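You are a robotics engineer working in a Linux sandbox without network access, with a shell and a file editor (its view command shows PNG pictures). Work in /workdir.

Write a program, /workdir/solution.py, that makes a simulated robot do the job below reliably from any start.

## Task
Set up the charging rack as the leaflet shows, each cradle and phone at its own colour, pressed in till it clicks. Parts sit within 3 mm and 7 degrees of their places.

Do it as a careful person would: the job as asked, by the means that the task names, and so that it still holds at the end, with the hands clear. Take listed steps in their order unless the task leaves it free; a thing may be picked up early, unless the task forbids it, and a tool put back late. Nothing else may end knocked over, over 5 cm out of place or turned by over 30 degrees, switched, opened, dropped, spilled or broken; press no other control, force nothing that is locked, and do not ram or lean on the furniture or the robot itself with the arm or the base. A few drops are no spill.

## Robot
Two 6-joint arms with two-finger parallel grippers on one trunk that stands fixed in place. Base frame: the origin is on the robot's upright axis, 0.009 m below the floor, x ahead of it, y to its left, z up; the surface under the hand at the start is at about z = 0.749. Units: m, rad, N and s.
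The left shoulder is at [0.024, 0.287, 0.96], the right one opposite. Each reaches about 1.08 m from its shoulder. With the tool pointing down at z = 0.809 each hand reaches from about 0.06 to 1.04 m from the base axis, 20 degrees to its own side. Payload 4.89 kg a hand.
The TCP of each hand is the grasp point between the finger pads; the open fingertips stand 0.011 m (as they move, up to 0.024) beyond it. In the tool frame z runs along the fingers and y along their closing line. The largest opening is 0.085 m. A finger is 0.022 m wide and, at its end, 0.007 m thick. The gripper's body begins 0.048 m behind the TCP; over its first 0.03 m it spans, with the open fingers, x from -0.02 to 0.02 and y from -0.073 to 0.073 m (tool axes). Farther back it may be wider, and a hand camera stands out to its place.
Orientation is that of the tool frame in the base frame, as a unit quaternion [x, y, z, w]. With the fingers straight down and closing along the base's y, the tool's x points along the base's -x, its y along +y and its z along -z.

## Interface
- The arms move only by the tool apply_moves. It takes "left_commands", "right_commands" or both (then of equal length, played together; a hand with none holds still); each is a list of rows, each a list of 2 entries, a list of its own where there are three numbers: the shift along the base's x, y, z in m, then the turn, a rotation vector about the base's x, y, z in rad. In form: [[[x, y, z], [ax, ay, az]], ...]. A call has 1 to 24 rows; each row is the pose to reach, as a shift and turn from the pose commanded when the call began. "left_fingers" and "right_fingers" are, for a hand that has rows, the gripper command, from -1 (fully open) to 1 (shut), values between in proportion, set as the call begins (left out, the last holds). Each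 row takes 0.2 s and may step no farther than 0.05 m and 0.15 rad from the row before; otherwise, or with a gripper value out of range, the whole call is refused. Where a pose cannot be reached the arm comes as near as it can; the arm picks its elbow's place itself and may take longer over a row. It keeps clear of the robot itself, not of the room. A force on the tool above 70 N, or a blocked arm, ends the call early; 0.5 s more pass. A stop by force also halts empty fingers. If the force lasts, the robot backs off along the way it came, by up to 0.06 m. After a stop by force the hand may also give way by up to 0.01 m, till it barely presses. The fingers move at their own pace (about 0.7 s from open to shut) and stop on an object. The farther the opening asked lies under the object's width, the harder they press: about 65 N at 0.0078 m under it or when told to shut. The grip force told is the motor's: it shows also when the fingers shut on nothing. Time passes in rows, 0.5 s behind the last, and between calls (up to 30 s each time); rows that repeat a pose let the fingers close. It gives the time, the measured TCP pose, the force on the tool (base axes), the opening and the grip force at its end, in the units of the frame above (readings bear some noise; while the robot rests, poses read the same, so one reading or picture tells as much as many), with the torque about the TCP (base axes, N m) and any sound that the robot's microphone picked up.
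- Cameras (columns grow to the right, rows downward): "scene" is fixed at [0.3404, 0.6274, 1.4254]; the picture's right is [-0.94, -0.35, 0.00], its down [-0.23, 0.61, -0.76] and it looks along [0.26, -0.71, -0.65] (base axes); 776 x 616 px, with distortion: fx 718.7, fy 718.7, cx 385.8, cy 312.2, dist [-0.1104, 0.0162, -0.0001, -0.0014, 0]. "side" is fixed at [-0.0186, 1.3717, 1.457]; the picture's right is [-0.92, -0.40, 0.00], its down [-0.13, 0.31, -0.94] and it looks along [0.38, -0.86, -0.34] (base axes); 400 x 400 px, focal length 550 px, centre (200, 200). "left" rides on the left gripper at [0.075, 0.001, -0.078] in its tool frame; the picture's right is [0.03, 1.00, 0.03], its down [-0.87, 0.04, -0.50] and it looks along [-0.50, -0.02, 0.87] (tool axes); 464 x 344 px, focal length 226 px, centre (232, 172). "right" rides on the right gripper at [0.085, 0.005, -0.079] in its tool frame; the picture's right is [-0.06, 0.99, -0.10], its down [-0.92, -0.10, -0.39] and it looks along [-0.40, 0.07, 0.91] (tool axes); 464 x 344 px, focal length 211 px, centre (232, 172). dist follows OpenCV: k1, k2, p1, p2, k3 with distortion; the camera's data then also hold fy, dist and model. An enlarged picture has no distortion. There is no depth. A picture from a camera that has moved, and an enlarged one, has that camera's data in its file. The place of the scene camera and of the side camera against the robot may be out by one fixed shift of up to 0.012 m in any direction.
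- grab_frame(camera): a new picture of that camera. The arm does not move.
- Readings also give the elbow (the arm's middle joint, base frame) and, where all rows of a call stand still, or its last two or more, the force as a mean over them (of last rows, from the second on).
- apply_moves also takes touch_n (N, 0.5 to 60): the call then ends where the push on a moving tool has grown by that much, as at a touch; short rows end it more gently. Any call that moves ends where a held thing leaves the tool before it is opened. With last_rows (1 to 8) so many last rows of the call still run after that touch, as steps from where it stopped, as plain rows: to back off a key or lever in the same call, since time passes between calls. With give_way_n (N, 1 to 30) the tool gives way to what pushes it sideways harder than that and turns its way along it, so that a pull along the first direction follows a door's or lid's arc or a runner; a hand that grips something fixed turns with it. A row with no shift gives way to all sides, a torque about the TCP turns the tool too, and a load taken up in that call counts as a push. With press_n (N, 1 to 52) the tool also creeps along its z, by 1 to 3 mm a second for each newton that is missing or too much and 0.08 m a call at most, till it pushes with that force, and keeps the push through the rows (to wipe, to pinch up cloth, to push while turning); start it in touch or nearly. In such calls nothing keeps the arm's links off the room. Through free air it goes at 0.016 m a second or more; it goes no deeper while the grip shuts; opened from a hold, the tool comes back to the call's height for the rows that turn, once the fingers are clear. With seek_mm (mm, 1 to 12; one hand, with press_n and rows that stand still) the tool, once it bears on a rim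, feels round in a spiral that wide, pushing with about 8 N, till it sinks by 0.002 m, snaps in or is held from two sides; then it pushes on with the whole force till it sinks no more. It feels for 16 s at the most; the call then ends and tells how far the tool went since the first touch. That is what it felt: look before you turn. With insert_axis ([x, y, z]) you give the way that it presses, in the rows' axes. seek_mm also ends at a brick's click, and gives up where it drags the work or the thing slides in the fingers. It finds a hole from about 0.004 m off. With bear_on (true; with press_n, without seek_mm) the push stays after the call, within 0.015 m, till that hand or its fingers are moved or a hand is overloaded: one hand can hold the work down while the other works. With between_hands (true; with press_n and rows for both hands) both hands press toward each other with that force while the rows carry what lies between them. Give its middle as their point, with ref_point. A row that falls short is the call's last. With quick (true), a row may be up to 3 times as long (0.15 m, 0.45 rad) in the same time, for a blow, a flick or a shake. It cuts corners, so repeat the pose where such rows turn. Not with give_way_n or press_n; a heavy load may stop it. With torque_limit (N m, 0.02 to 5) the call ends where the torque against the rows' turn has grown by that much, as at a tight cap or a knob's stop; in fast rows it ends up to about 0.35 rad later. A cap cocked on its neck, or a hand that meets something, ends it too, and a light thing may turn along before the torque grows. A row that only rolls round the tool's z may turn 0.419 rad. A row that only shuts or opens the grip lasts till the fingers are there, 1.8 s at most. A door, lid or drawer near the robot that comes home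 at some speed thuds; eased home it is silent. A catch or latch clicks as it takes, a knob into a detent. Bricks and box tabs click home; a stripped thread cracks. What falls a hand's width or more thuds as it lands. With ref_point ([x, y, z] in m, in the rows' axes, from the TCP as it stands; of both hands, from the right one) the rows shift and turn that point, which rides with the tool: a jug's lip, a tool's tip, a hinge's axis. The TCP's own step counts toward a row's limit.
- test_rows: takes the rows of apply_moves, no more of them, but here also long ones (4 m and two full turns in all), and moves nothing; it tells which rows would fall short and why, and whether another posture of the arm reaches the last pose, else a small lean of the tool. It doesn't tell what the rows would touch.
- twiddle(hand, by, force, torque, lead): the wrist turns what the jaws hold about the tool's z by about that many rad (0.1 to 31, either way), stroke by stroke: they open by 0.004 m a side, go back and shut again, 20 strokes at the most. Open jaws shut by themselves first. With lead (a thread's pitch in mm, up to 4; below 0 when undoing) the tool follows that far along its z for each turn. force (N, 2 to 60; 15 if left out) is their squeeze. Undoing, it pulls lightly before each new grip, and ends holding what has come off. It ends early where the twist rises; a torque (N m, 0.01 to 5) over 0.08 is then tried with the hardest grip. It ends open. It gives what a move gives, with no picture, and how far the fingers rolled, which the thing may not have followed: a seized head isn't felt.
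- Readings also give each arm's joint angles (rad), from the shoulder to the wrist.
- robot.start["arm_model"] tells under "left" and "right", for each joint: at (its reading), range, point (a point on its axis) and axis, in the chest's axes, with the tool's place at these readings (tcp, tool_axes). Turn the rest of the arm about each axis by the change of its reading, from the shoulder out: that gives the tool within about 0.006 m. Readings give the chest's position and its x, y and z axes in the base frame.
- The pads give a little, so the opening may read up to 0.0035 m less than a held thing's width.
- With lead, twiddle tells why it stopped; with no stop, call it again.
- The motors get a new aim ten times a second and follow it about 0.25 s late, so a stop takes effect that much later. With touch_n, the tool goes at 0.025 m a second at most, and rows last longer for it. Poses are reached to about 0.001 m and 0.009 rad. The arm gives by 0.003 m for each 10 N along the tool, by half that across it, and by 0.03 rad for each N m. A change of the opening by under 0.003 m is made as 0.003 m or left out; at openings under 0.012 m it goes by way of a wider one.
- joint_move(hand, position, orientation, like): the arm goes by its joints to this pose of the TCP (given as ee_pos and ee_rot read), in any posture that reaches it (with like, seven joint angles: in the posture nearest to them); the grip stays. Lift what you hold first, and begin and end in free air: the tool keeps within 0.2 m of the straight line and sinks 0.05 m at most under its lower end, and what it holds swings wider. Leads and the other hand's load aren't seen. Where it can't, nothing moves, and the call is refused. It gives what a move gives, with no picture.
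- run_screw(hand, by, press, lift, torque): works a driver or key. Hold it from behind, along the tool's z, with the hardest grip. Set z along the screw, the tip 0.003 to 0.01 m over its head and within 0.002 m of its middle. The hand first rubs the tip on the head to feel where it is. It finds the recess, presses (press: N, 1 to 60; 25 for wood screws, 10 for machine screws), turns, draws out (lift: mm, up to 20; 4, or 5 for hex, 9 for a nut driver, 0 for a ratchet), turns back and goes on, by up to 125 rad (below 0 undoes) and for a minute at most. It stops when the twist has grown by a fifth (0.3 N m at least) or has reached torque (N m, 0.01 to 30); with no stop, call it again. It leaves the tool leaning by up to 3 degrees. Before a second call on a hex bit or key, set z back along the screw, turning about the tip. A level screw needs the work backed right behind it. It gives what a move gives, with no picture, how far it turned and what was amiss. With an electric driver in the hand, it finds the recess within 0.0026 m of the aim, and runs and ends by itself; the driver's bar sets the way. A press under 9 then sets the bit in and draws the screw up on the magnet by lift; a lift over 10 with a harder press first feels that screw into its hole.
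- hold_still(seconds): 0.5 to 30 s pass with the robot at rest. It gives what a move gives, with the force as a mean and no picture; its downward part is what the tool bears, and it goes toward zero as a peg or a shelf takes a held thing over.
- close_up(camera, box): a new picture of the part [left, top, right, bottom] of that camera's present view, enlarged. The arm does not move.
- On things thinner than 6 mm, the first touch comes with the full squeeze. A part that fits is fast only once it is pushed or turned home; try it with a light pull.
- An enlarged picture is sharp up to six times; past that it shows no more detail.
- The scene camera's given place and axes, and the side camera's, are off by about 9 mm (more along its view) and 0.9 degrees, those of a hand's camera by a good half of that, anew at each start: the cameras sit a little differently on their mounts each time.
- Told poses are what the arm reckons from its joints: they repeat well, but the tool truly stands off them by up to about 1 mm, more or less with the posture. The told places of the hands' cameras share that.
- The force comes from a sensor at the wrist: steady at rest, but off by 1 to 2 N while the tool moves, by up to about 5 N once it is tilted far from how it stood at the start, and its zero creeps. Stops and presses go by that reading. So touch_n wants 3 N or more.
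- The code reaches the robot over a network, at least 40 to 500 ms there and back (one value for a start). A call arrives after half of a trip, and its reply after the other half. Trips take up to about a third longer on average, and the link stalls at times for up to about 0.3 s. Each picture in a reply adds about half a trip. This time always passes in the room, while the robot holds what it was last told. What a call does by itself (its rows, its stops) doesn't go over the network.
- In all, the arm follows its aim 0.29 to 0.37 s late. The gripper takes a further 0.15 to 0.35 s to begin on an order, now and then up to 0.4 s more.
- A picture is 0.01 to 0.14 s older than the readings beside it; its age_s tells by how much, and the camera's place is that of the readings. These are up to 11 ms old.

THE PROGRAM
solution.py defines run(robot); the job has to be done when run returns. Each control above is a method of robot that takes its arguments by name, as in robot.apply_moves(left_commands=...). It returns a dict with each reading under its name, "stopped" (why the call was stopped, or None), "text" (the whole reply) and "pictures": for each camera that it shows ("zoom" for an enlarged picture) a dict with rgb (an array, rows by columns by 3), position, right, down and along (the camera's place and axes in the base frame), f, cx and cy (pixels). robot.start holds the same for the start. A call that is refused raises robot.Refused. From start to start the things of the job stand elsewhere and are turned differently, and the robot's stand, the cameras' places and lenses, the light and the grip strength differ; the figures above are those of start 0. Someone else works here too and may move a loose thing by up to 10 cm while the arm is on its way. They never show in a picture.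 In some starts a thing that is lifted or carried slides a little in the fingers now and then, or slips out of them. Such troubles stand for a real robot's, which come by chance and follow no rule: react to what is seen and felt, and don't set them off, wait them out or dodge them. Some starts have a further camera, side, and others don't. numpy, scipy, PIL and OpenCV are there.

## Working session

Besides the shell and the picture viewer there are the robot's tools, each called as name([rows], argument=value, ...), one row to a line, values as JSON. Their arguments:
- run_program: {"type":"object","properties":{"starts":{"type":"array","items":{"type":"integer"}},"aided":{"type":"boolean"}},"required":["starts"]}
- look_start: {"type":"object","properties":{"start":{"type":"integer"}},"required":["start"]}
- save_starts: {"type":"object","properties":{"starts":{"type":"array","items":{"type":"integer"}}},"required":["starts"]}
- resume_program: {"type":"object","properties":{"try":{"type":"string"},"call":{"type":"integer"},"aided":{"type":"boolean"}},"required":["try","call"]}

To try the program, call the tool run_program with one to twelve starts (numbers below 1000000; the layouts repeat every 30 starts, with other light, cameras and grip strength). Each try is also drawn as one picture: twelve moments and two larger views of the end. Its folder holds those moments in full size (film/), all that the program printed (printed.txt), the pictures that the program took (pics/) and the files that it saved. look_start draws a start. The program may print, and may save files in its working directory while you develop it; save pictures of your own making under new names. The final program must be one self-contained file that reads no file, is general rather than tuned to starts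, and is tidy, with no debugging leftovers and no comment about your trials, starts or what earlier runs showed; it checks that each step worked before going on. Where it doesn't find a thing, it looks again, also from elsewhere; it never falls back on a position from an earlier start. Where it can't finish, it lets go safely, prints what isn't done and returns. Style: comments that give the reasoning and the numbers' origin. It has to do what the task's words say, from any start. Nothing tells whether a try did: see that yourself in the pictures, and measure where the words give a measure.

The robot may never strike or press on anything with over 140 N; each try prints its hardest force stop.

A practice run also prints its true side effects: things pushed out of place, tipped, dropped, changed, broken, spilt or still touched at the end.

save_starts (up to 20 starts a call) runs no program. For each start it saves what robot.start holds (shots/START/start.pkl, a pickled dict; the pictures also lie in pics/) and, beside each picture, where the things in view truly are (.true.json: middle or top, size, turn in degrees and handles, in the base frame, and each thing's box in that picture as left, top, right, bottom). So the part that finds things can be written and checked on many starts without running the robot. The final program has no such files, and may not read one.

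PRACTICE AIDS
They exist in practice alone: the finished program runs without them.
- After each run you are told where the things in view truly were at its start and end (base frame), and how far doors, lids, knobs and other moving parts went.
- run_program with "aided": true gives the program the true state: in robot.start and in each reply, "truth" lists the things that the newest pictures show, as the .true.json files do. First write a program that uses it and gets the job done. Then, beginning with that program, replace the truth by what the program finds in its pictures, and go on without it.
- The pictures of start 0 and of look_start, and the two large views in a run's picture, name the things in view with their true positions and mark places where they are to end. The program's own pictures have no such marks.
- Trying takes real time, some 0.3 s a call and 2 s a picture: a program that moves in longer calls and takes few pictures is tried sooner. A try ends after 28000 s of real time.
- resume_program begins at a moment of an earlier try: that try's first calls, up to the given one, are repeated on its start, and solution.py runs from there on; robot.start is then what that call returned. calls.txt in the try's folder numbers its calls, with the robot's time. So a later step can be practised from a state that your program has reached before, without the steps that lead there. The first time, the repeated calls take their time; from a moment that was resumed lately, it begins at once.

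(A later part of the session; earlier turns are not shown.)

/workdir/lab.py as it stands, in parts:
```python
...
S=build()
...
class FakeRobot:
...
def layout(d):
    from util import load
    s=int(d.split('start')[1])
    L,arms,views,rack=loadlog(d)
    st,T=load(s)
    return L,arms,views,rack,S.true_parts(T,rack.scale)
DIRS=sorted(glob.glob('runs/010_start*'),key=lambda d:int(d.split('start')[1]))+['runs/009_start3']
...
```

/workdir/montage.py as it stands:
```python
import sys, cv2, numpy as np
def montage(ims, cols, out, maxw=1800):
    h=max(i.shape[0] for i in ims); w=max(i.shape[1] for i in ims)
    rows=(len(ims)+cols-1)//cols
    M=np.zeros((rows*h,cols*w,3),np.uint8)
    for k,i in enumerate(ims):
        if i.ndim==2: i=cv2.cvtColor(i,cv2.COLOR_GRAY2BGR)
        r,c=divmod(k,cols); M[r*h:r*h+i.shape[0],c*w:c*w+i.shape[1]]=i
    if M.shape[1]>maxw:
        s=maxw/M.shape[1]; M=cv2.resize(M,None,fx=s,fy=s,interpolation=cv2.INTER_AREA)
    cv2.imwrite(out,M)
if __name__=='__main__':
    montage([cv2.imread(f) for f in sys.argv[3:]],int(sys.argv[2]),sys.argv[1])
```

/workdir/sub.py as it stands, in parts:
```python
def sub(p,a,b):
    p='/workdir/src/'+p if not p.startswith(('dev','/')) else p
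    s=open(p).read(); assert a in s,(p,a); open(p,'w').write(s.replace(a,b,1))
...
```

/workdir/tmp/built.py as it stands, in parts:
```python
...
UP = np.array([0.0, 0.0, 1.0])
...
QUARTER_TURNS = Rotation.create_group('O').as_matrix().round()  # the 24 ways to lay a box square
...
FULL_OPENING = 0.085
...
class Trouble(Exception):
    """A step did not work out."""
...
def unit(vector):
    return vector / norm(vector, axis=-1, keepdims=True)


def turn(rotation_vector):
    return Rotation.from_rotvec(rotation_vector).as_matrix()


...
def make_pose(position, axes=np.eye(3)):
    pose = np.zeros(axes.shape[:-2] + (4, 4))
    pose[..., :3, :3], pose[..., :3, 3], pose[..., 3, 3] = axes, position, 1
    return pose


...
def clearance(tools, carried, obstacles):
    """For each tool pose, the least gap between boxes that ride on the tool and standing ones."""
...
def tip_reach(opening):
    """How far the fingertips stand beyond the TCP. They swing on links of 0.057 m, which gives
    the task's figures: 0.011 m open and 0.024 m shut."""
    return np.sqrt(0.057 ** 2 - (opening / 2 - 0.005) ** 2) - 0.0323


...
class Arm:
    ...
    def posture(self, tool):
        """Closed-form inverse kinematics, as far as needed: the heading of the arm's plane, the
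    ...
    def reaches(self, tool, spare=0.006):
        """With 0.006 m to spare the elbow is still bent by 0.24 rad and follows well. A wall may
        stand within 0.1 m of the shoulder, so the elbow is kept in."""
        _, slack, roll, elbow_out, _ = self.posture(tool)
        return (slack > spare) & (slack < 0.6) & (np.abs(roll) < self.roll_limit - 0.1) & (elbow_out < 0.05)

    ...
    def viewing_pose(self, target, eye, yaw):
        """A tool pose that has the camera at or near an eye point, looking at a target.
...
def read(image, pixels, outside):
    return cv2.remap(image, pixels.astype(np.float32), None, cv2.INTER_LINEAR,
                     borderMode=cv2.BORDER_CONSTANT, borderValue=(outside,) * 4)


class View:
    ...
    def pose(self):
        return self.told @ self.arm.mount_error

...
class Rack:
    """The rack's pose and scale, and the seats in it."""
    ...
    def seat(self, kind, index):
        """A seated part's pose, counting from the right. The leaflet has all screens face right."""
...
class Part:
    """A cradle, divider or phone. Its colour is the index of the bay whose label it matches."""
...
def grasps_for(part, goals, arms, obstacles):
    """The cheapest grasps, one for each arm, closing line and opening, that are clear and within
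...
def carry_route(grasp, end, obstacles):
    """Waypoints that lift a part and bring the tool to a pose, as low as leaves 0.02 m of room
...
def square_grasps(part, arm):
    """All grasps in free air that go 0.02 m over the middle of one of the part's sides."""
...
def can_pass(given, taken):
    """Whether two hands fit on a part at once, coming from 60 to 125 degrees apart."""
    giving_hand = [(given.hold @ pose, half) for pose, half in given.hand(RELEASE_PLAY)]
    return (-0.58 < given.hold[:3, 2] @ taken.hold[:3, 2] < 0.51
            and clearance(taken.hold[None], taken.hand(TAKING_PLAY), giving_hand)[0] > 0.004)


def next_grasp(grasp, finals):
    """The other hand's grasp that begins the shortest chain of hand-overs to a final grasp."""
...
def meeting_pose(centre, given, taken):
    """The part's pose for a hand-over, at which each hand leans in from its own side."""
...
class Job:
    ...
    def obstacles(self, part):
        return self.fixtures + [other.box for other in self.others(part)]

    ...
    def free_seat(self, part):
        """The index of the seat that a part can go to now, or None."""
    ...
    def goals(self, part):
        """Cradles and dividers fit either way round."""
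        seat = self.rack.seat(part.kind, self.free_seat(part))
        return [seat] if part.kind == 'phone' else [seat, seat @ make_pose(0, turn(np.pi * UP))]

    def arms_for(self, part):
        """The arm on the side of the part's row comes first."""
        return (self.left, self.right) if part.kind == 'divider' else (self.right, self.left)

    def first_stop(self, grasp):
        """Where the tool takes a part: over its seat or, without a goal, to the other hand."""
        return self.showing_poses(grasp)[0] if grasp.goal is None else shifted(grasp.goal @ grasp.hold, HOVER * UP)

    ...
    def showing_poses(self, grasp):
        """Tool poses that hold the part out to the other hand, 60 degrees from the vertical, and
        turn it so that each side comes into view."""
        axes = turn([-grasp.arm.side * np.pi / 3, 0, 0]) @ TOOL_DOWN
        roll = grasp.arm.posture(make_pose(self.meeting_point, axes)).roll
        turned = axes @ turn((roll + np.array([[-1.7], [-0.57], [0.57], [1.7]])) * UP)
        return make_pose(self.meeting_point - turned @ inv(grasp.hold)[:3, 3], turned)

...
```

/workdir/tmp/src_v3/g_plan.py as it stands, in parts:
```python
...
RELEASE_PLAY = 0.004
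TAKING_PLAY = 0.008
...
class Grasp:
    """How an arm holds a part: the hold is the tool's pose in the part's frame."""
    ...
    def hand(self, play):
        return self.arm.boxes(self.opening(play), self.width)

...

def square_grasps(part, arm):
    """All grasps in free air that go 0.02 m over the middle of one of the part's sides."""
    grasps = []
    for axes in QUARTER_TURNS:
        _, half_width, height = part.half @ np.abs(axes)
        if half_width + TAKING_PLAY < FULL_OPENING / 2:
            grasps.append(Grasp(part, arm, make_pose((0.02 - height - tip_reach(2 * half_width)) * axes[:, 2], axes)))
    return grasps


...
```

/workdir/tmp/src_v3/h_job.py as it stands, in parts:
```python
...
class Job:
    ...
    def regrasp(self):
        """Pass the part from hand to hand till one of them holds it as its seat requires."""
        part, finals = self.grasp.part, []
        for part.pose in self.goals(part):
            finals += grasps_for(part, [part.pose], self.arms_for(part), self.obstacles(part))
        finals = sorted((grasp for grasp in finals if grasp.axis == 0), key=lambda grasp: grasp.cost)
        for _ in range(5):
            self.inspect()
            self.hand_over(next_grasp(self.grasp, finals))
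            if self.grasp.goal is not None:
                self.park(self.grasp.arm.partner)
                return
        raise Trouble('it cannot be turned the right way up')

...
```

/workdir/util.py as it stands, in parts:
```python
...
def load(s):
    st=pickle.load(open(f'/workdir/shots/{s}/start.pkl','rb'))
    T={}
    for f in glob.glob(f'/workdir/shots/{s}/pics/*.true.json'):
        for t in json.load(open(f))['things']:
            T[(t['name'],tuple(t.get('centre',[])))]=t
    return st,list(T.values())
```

View /workdir/tmp/a.png

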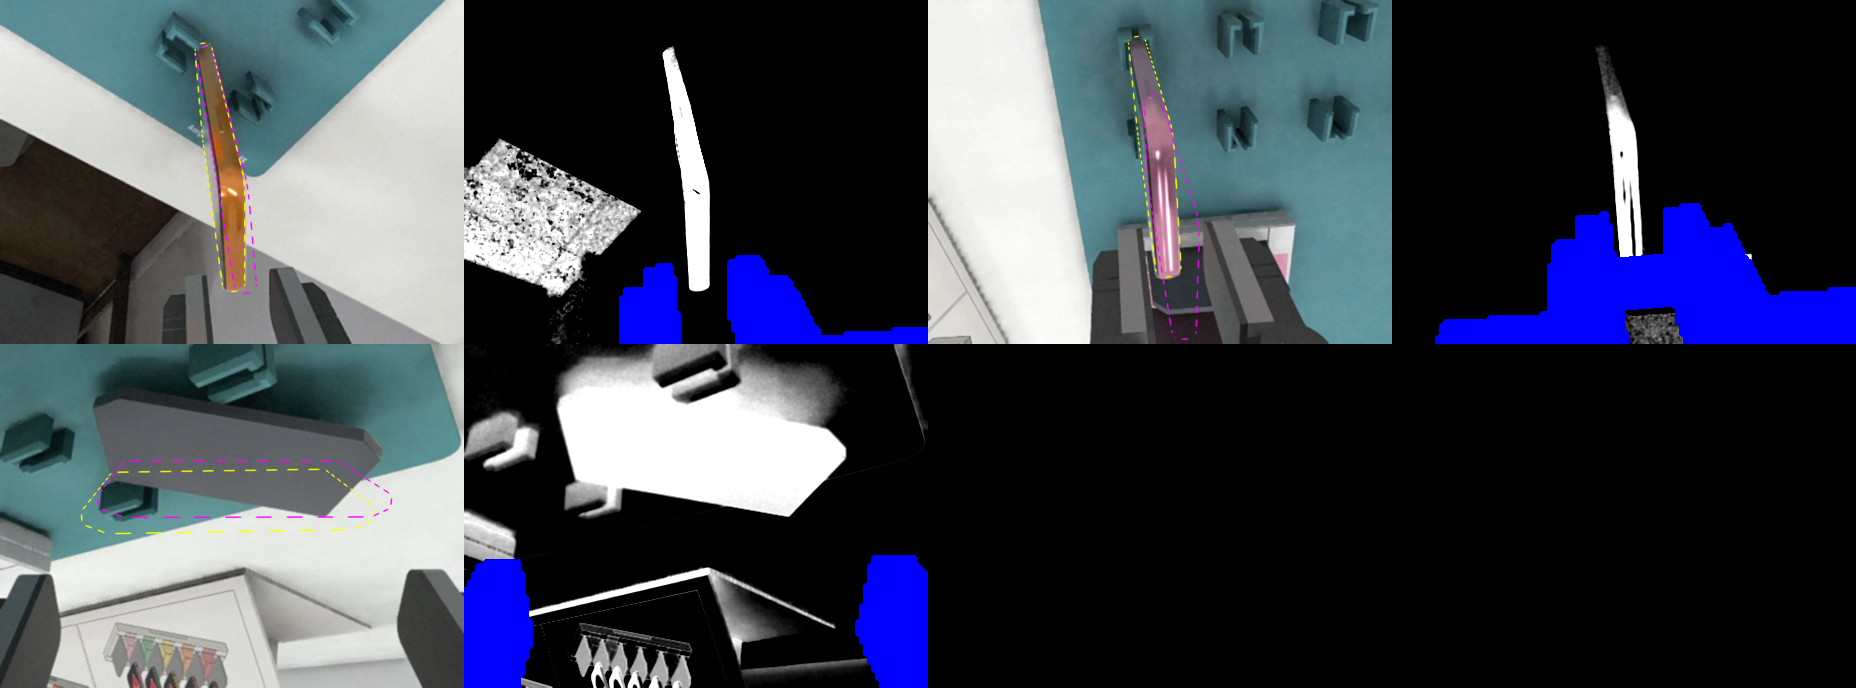

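```bash
cd /workdir && export OMP_NUM_THREADS=1 && cat t17.py; cat util.py | head -30; cat > t34.py <<'E'
from lab import *
R={}
for d in sorted(glob.glob('runs/0*_start*')):
    s=int(d.split('start')[1])
    if not d.split('/')[1][:3] in ('009','010','014','018'): continue
    try: L=pickle.load(open(d+'/log.pkl','rb'))
    except Exception: continue
    if L.get('rack'): p,sc=L['rack']; R.setdefault(s%30,[]).append((p[0,3],p[1,3],p[2,3],np.degrees(np.arctan2(p[1,0],p[0,0])),sc))
for k in sorted(R): print(k,' | '.join('%.3f %.3f %.3f %.0f %.3f'%r for r in R[k][:3]))
E
python3 t34.py
```

```text
# offline: take_stock on logged surveys, then plan the whole job
from lab import *
import time
np.set_printoptions(precision=1,suppress=True,linewidth=250)
def mkjob(L,arms,rack):
    j=S.Job(FakeRobot(L["start"])); j.left,j.right=arms['left'],arms['right']; j.rack=rack; j.mat=rack.pose.copy(); return j
def job(d):
    L,arms,views,rack,truth=layout(d); j=mkjob(L,arms,rack); S._out.clear(); t0=time.time()
    it=iter(('cradle','divider','phone'))
    def lr(*a): k=next(it); return [v for v in views if v.tag==k]
    j.look_round=lr; j.take_stock(); out=[]
    for p,o in zip(j.parts,S._out):
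        if p.pose is None: out.append('LOST '+o); continue
        t=min([t for t in truth if (t.kind,t.colour)==(p.kind,p.colour)],key=lambda t:S.distance_and_angle(t.pose,p.pose)[0])
        dd,a=S.distance_and_angle(t.pose,p.pose)
        if dd>0.002 or p.pose[2,2]<0.99 or (a>0.05 if p.kind=='phone' else min(a,np.pi-a)>0.05): out.append('BAD %.1f %.0f %s'%(dd*1000,np.degrees(a),o))
    sc=np.array([float(o.split('[')[0].split()[-1]) for o in S._out])
    mer=[np.sort(np.array(o.split('[')[1].strip(']').split(),float))[::-1] if '[' in o else np.zeros(4) for o in S._out]
    mg=np.array([m[0]-m[1 if i>10 else 2] for i,m in enumerate(mer)]); t1=time.time(); seq=[]
    while True:
        g=next(filter(None,map(j.choose,S.ROWS)),None)
        if not g: break
        p=g.part; i=j.free_seat(p); p.place=i; p.pose=rack.seat(p.kind,i); seq.append('%s%d%s%.0f'%(g.arm.name[0],i,'H' if g.goal is None else 'e' if g.axis else ':',g.cost))
    return d[9:],'%.0f %.0f'%(t1-t0,time.time()-t1),[round(100*x.min()) for x in np.split(sc,[5,11])],[round(x.min()) for x in np.split(mg,[5,11])],len(seq),' '.join(seq),out
if __name__=='__main__':
    cv2.setNumThreads(1)
    from multiprocessing import Pool
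    with Pool(2) as P:
        for r in P.imap(job,DIRS[1::2]): print(*r,flush=True)
import json,pickle,glob,numpy as np
np.set_printoptions(precision=4,suppress=True,linewidth=200)
def load(s):
    st=pickle.load(open(f'/workdir/shots/{s}/start.pkl','rb'))
    T={}
    for f in glob.glob(f'/workdir/shots/{s}/pics/*.true.json'):
        for t in json.load(open(f))['things']:
            T[(t['name'],tuple(t.get('centre',[])))]=t
    return st,list(T.values())
0 0.627 -0.056 0.754 -12 0.950 | 0.627 -0.056 0.754 -12 0.952 | 0.628 -0.057 0.755 -12 0.952
1 0.672 -0.071 0.738 -14 0.962 | 0.673 -0.073 0.738 -14 0.961 | 0.674 -0.073 0.739 -14 0.961
2 0.712 0.031 0.748 13 0.961 | 0.713 0.031 0.748 12 0.961
3 0.779 -0.238 0.756 -12 0.966 | 0.779 -0.237 0.755 -12 0.968 | 0.779 -0.237 0.755 -12 0.966
4 0.610 -0.006 0.755 2 0.955 | 0.610 -0.006 0.756 2 0.955 | 0.610 -0.005 0.755 2 0.956
5 0.868 0.084 0.746 4 0.932 | 0.869 0.084 0.746 4 0.935 | 0.869 0.084 0.748 4 0.933
6 0.662 0.012 0.750 9 0.954 | 0.662 0.013 0.749 9 0.953
7 0.556 0.002 0.744 7 0.951 | 0.556 0.002 0.744 7 0.951
8 0.799 0.028 0.743 8 0.932 | 0.798 0.028 0.742 8 0.933 | 0.799 0.029 0.743 7 0.932
9 0.650 -0.059 0.747 -12 0.946
10 0.648 0.013 0.755 15 0.952
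12 0.897 0.033 0.753 -2 0.930 | 0.896 0.034 0.753 -2 0.934
14 0.898 0.068 0.747 -2 0.938 | 0.898 0.069 0.747 -2 0.941
15 0.852 0.104 0.747 3 0.938 | 0.853 0.104 0.745 3 0.939 | 0.854 0.103 0.747 3 0.941
17 0.713 -0.019 0.754 -8 0.961 | 0.714 -0.020 0.753 -8 0.960 | 0.713 -0.019 0.753 -8 0.960
19 0.563 0.016 0.736 11 0.982
```

```bash
cd /workdir && export OMP_NUM_THREADS=1 && cat > t35.py <<'E'
# plan the whole job with the scene moved to extreme places
from lab import *
import time,itertools
from numpy.linalg import inv
CACHE={}
def job(a):
    d,x,y,yaw=a
    if d not in CACHE: L,arms,views,rack,truth=layout(d); CACHE[d]=(L['start'],arms,rack,truth)
    start,arms,rack0,truth=CACHE[d]
    j=S.Job(FakeRobot(start)); j.left,j.right=arms['left'],arms['right']
    rack=S.Rack(np.eye(4),0.048*rack0.scale); rack.pose=S.make_pose((x,y,rack0.pose[2,3]),S.turn(np.radians(yaw)*S.UP))
    j.rack=rack; j.mat=rack.pose.copy(); ch=rack.pose@inv(rack0.pose)
    j.parts=[S.Part(p.kind,p.colour,p.scale,ch@p.pose) for p in truth]; seq=[]; t0=time.time()
    while True:
        g=next(filter(None,map(j.choose,S.ROWS)),None)
        if not g: break
        p=g.part; i=j.free_seat(p); p.place=i; p.pose=rack.seat(p.kind,i); seq.append('%s%s%s'%(p.kind[0],g.arm.name[0].upper(),'H' if g.goal is None else 'e' if g.axis else ''))
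    return d[14:],x,y,yaw,len(seq),' '.join(seq) if len(seq)<16 or 'H' in ''.join(seq) or sorted(s[0] for s in seq)!=[s[0] for s in seq] else ''
if __name__=='__main__':
    cv2.setNumThreads(1)
    from multiprocessing import Pool
    rng=np.random.default_rng(0)
    cases=[(DIRS[k%4],x,y,yaw) for k,((x,y),yaw) in enumerate(itertools.product([(0.5,0),(0.53,0.2),(0.53,-0.2),(0.65,0.3),(0.65,-0.3),(0.8,0.25),(0.8,-0.28),(0.88,0.18),(0.88,-0.18),(0.92,0.05),(0.92,-0.08)],(-15,0,15)))]
    with Pool(2) as P:
        for r in P.imap(job,cases): print(*r,flush=True)
E
timeout 570 python3 t35.py
```

```text
0 0.5 0 -15 16 
1 0.5 0 0 16 
2 0.5 0 15 16 
4 0.53 0.2 -15 16 
0 0.53 0.2 0 16 
1 0.53 0.2 15 16 
2 0.53 -0.2 -15 16 
4 0.53 -0.2 0 16 
0 0.53 -0.2 15 16 
1 0.65 0.3 -15 16 
2 0.65 0.3 0 16 
4 0.65 0.3 15 16 
0 0.65 -0.3 -15 16 
1 0.65 -0.3 0 16 
2 0.65 -0.3 15 16 
4 0.8 0.25 -15 16 
0 0.8 0.25 0 16 cL cL cL cL cL dL dL dL dL dL dL pR pL pRH pL pL
1 0.8 0.25 15 16 
2 0.8 -0.28 -15 16 
4 0.8 -0.28 0 16 
0 0.8 -0.28 15 16 
1 0.88 0.18 -15 16 
2 0.88 0.18 0 16 cL cL cL cL cL dL dL dL dL dL dL pR pL pL pL pRH
4 0.88 0.18 15 16 cL cL cL cL cR dL dL dL dL dL dL pR pRH pRH pL pL
0 0.88 -0.18 -15 16 
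1 0.88 -0.18 0 16 
2 0.88 -0.18 15 16 
4 0.92 0.05 -15 16 cL cL cR cR cL dL dL dL dL dLH dL pR pR pRH pR pL
0 0.92 0.05 0 16 cR cR cR cL cL dL dL dL dL dL dL pR pR pRH pR pRH
1 0.92 0.05 15 16 cR cR cR cR cR dR dL dLe dL dL dL pR pR pRH pR pRH
2 0.92 -0.08 -15 16 cR cR cR cR cR dR dL dL dR dLH dLH pR pR pR pR pRH
4 0.92 -0.08 0 16 
0 0.92 -0.08 15 16 cR cR cR cR cR dR dR dR dL dL dL pR pR pRH pR pR
```

```bash
cd /workdir && export OMP_NUM_THREADS=1 && python3 - <<'E'
s=open('t35.py').read()
s=s.replace("        p=g.part; i=","""        p=g.part; note=''
        if g.goal is None:
            finals=[]
            for p.pose in j.goals(p): finals+=S.grasps_for(p,[p.pose],j.arms_for(p),j.obstacles(p))
            finals=sorted((f for f in finals if f.axis==0),key=lambda f:f.cost); h=g
            try:
                while h.goal is None:
                    if not h.arm.reaches(j.showing_poses(h)).all(): note+='(show)'
                    h.arm.partner.viewing_pose(j.meeting_point,j.meeting_point+(0,0.26*h.arm.partner.side,0.14),0)
                    n=S.next_grasp(h,finals); p.pose=S.meeting_pose(j.meeting_point,h,n); h=n; note+='>'+h.arm.name[0]
                if not S.carry_route(h,j.first_stop(h),j.obstacles(p)): note+='(NOROUTE)'
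            except S.Trouble as e: note+='(%s, %d finals)'%(e,len(finals))
        i=""").replace("'H' if g.goal","'H'+note if g.goal")
s=s.replace("[(0.5,0),(0.53,0.2),(0.53,-0.2),(0.65,0.3),(0.65,-0.3),(0.8,0.25),(0.8,-0.28),(0.88,0.18),(0.88,-0.18),(0.92,0.05),(0.92,-0.08)]","[(0.8,0.25),(0.88,0.18),(0.9,0.1),(0.9,0),(0.9,-0.1),(0.92,0.05),(0.92,-0.08),(0.94,0)]")
open('t35.py','w').write(s)
E
timeout 570 python3 t35.py
```

```text
0 0.8 0.25 -15 16 
1 0.8 0.25 0 16 
2 0.8 0.25 15 16 
4 0.88 0.18 -15 16 
0 0.88 0.18 0 16 cL cL cL cL cL dL dL dL dL dL dL pR pL pRH(the hands cannot pass it on, 2 finals) pL pL
1 0.88 0.18 15 16 
2 0.9 0.1 -15 16 cR cL cL cL cL dL dL dL dL dL dLe pR pL pL pL pRH>l>r
4 0.9 0.1 0 16 cL cL cL cR cL dL dL dL dL dL dL pR pRH>l>r pRH>l>r pR pL
0 0.9 0.1 15 16 cR cR cR cL cL dL dL dL dL dL dL pR pR pRH>l>r pR pL
1 0.9 0 -15 16 cR cR cR cL cL dL dL dLH>r(the hands cannot meet, 8 finals) dL dL dL pR pR pR pR pR
2 0.9 0 0 16 cR cR cR cR cR dR dL dL dL dL dL pR pR pR pR pRH>l>r
4 0.9 0 15 16 cR cR cR cR cR dR dR dL dL dL dL pR pR pRH>l>r pR pR
0 0.9 -0.1 -15 16 cR cR cR cR cR dR dL dL dLH>r>l>r dL dR pR pR pR pR pR
1 0.9 -0.1 0 16 
2 0.9 -0.1 15 16 cR cR cR cR cR dR dR dR dR dL dL pR pR pR pR pRH>l>r
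4 0.92 0.05 -15 16 cL cL cR cR cL dL dL dL dL dLH(the hands cannot pass it on, 8 finals) dL pR pR pRH>l>r pR pL
0 0.92 0.05 0 16 cR cR cR cL cL dL dL dL dL dL dL pR pR pRH>l>r pR pRH>l>r
1 0.92 0.05 15 16 cR cR cR cR cR dR dL dLe dL dL dL pR pR pRH>l>r pR pRH(the hands cannot meet, 4 finals)
2 0.92 -0.08 -15 16 cR cR cR cR cR dR dL dL dR dLH>r(the hands cannot meet, 8 finals) dLH(the hands cannot pass it on, 8 finals) pR pR pR pR pRH>l>r
4 0.92 -0.08 0 16 
0 0.92 -0.08 15 16 cR cR cR cR cR dR dR dR dL dL dL pR pR pRH>l>r pR pR
1 0.94 0 -15 16 cR cR cL cL cL dL dL dLH>r>l(the hands cannot meet, 8 finals) dL dL dLH(the hands cannot pass it on, 4 finals) pR pR pRH(the hands cannot pass it on, 2 finals) pR pR
2 0.94 0 0 16 cR cR cR cR cL dR dR dL dL dLe dLe pR pR pR pR pRH>l>r
4 0.94 0 15 16 cR cR cR cR cR dR dR dL dL dL dL pR pRH>l>r pRH>l>r pR pR
```

```bash
cd /workdir && export OMP_NUM_THREADS=1 && cat > t36.py <<'E'
from t35 import *
import t35
mp,ng=S.meeting_pose,S.next_grasp
def mp2(c,g,t):
    try: return mp(c,g,t)
    except S.Trouble:
        fr=lambda d,a: np.column_stack([d,a,np.cross(d,a)])
        f,s=g.hold[:3,2],t.hold[:3,2]; print('meet',g.part.kind,f@s)
        for sw in (0,-.3,.3,-.6):
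            pose=S.make_pose(c,S.turn([0,sw,0])@fr(-S.UP,(0,-g.arm.side,0))@fr(S.unit(f+s),S.unit(f-s)).T)
            print(sw,[np.array(x.arm.posture(pose@x.hold)[:4]) for x in (g,t)])
        raise
def ng2(g,F):
    try: return ng(g,F)
    except S.Trouble:
        print('pass',g.part.kind,g.arm.name,g.axis,g.hold[:3,2],g.hold[:3,3])
        print(' from it',sum(S.can_pass(g,t) for t in S.square_grasps(g.part,g.arm.partner)))
        for f in F: print('  final',f.arm.name,f.hold[:3,2],f.hold[:3,3],sum(S.can_pass(t,f) for t in S.square_grasps(g.part,f.arm.partner)))
        raise
S.meeting_pose,S.next_grasp=mp2,ng2
for c in [(DIRS[0],.88,.18,0),(DIRS[1],.9,0,-15),(DIRS[3],.92,.05,-15),(DIRS[1],.92,.05,15),(DIRS[2],.92,-.08,-15)]: job(c)
E
timeout 570 python3 t36.py
```

```text
pass phone right 0 [ 0.  0. -1.] [0.     0.     0.0574]
 from it 8
  final left [ 0.  0. -1.] [0.     0.     0.0574] 8
  final left [ 0.  0. -1.] [0.     0.     0.0574] 8
meet divider 0.0
0 [array([ 0.2116,  0.1642, -1.8658, -0.    ]), array([-0.0655,  0.1899, -3.0491, -0.    ])]
-0.3 [array([ 0.2271,  0.2071, -1.8551, -0.    ]), array([-0.0716,  0.2498, -3.047 , -0.    ])]
0.3 [array([ 0.1981,  0.1144, -1.8515, -0.    ]), array([-0.0604,  0.125 , -3.0586, -0.    ])]
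-0.6 [array([ 0.2432,  0.2387, -1.8195, -0.    ]), array([-0.0781,  0.2974, -3.0543, -0.    ])]
pass divider left 1 [-0.5    0.    -0.866] [0.0011 0.     0.0203]
 from it 2
  final left [ 0.      0.2588 -0.9659] [ 0.     -0.0033  0.0293] 5
  final left [-0.     -0.2588 -0.9659] [0.     0.0033 0.0293] 5
  final left [ 0.      0.2588 -0.9659] [ 0.     -0.0033  0.0293] 5
  final left [-0.     -0.2588 -0.9659] [0.     0.0033 0.0293] 5
  final right [ 0.      0.7071 -0.7071] [ 0.     -0.0312  0.0278] 0
  final right [-0.     -0.7071 -0.7071] [0.     0.0312 0.0278] 0
  final right [ 0.      0.7071 -0.7071] [ 0.     -0.0312  0.0278] 0
  final right [-0.     -0.7071 -0.7071] [0.     0.0312 0.0278] 0
meet phone 0.0
0 [array([ 0.1239,  0.1709,  2.9673, -0.    ]), array([-0.1088,  0.1642,  1.4623, -0.    ])]
-0.3 [array([ 0.1352,  0.2302,  2.9667, -0.    ]), array([-0.1181,  0.22  ,  1.4627, -0.    ])]
0.3 [array([ 0.1141,  0.1051,  2.9827, -0.    ]), array([-0.1009,  0.1027,  1.449 , -0.    ])]
-0.6 [array([ 0.1472,  0.2759,  2.9832, -0.    ]), array([-0.1281,  0.2635,  1.4482, -0.    ])]
meet divider 0.0
0 [array([ 0.0601,  0.1685,  3.0567, -0.    ]), array([-0.2095,  0.1427, -1.2787, -0.    ])]
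-0.3 [array([ 0.0655,  0.2288,  3.0549, -0.    ]), array([-0.2244,  0.186 , -1.2896, -0.    ])]
0.3 [array([ 0.0556,  0.1033,  3.0654, -0.    ]), array([-0.1964,  0.0926, -1.2926, -0.    ])]
-0.6 [array([ 0.0713,  0.2772,  3.0616, -0.    ]), array([-0.2398,  0.2183, -1.3251, -0.    ])]
pass divider left 1 [-0.5    0.    -0.866] [0.001  0.     0.0203]
 from it 2
  final left [ 0.     0.5   -0.866] [ 0.     -0.0064  0.0296] 2
  final left [-0.    -0.5   -0.866] [0.     0.0064 0.0296] 2
  final left [ 0.     0.5   -0.866] [ 0.     -0.0064  0.0296] 2
  final left [-0.    -0.5   -0.866] [0.     0.0064 0.0296] 2
  final right [ 0.      0.7071 -0.7071] [ 0.     -0.0122  0.0358] 0
  final right [-0.     -0.7071 -0.7071] [0.     0.0122 0.0358] 0
  final right [ 0.      0.7071 -0.7071] [ 0.     -0.0083  0.028 ] 0
  final right [-0.     -0.7071 -0.7071] [0.     0.0083 0.028 ] 0
```

```bash
cd /workdir && export OMP_NUM_THREADS=1 && python3 - <<'E'
from sub import *
s=open('src/g_plan.py').read()
i=s.index('def square_grasps')
s=s[:i]+'''def passing_grasps(part, arm):
    """Grasps in free air that go 0.02 m over the middle of one of the part's sides: square ones
    first, then, on its wide faces, slanted ones."""
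    grasps = []
    for tilt, axes in itertools.product((0, 0.5, -0.5), QUARTER_TURNS):
        _, half_width, height = part.half @ np.abs(axes)
        if half_width + TAKING_PLAY < FULL_OPENING / 2 and (axes[0, 1] or not tilt):
            tips = make_pose((0.02 - height) * axes[:, 2], axes @ turn([0, tilt, 0]))
            grasps.append(Grasp(part, arm, tips @ make_pose(-tip_reach(2 * half_width) * UP)))
    return grasps


def meeting_pose(centre, given, taken):
    """The part's pose for a hand-over, at which each hand leans in from its own side. None unless
    both reach it and fit on the part at once, coming from 60 to 125 degrees apart."""
    def frame(down, across):
        return np.column_stack([down, across, np.cross(down, across)])

    first, second = given.hold[:3, 2], taken.hold[:3, 2]
    if not -0.58 < first @ second < 0.51:
        return None
    giving_hand = [(given.hold @ pose, half) for pose, half in given.hand(RELEASE_PLAY)]
    if clearance(taken.hold[None], taken.hand(TAKING_PLAY), giving_hand)[0] < 0.004:
        return None
    axes = frame(-UP, (0, -given.arm.side, 0)) @ frame(unit(first + second), unit(first - second)).T
    for swing in (0, -0.3, 0.3):  # takes a wrist away from its stop
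        pose = make_pose(centre, turn(swing * UP) @ axes)
        if given.arm.reaches(pose @ given.hold) and taken.arm.reaches(pose @ taken.hold):
            return pose
    return None


def next_grasp(centre, grasp, finals):
    """The other hand's grasp that begins the shortest chain of hand-overs to a final grasp."""
    def can_pass(given, taken):
        return given.arm is not taken.arm and meeting_pose(centre, given, taken) is not None

    spare = passing_grasps(grasp.part, grasp.arm) + passing_grasps(grasp.part, grasp.arm.partner)
    front = finals
    while front:
        for taken in front:
            if can_pass(grasp, taken):
                return taken
        front = [given for given in spare if any(can_pass(given, taken) for taken in front)]
        spare = [given for given in spare if given not in front]
    raise Trouble('the hands cannot pass it on')


'''
open('src/g_plan.py','w').write(s)
sub('h_job.py','next_grasp(self.grasp, finals)','next_grasp(self.meeting_point, self.grasp, finals)')
sub('/workdir/t35.py','n=S.next_grasp(h,finals);','t0=time.time(); n=S.next_grasp(j.meeting_point,h,finals); note+="%.0f"%(time.time()-t0);')
E
grep -n "roll_limit" src/*.py; python3 -c "
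import pickle;print(pickle.load(open('shots/0/start.pkl','rb'))['arm_model']['left']['range'])"; timeout 570 python3 t35.py
```

```text
src/b_arm.py:38:        self.roll_limit = model['range'][6][1]
src/b_arm.py:103:        return (slack > spare) & (slack < 0.6) & (np.abs(roll) < self.roll_limit - 0.1) & (elbow_out < 0.05)
[[-2.96706, 2.96706], [-1.65806, 1.95477], [0.0, 0.0], [0.03491, 2.86234], [-1.15192, 4.76475], [-2.96706, 2.96706], [-3.05433, 3.05433]]
0 0.8 0.25 -15 16 
1 0.8 0.25 0 16 
2 0.8 0.25 15 16 
4 0.88 0.18 -15 16 
0 0.88 0.18 0 16 cL cL cL cL cL dL dL dL dL dL dL pR pL pRH0>l0>r0>l pL pL
1 0.88 0.18 15 16 
2 0.9 0.1 -15 16 cR cL cL cL cL dL dL dL dL dL dLe pR pL pL pL pRH0>l0>r
4 0.9 0.1 0 16 cL cL cL cR cL dL dL dL dL dL dL pR pRH0>l0>r pRH0>l0>r pR pL
0 0.9 0.1 15 16 cR cR cR cL cL dL dL dL dL dL dL pR pR pRH0>l0>r pR pL
1 0.9 0 -15 16 cR cR cR cL cL dL dL dLH0>r0>l0>r dL dL dL pR pR pR pR pR
2 0.9 0 0 16 cR cR cR cR cR dR dL dL dL dL dL pR pR pR pR pRH0>l0>r
4 0.9 0 15 16 cR cR cR cR cR dR dR dL dL dL dL pR pR pRH0>l0>r pR pR
0 0.9 -0.1 -15 16 cR cR cR cR cR dR dL dL dLH0>r0>l0>r dL dR pR pR pR pR pR
1 0.9 -0.1 0 16 
2 0.9 -0.1 15 16 cR cR cR cR cR dR dR dR dR dL dL pR pR pR pR pRH0>l0>r
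4 0.92 0.05 -15 16 cL cL cR cR cL dL dL dL dL dLH0>r0>l0>r dL pR pR pRH0>l0>r pR pL
0 0.92 0.05 0 16 cR cR cR cL cL dL dL dL dL dL dL pR pR pRH0>l0>r pR pRH0>l0>r
1 0.92 0.05 15 16 cR cR cR cR cR dR dL dLe dL dL dL pR pR pRH0>l0>r pR pRH0>l0>r
2 0.92 -0.08 -15 16 cR cR cR cR cR dR dL dL dR dLH0>r0>l dLH1>r0>l0>r pR pR pR pR pRH0>l0>r
4 0.92 -0.08 0 16 
0 0.92 -0.08 15 16 cR cR cR cR cR dR dR dR dL dL dL pR pR pRH0>l0>r pR pR
1 0.94 0 -15 16 cR cR cL cL cL dL dL dLH1>r0>l0>r dL dL dLH1>r0>l0>r0>l pR pR pRH0>l0>r0>l pR pR
2 0.94 0 0 16 cR cR cR cR cL dR dR dL dL dLe dLe pR pR pR pR pRH0>l0>r
4 0.94 0 15 16 cR cR cR cR cR dR dR dL dL dL dL pR pRH0>l0>r pRH0>l0>r pR pR
```

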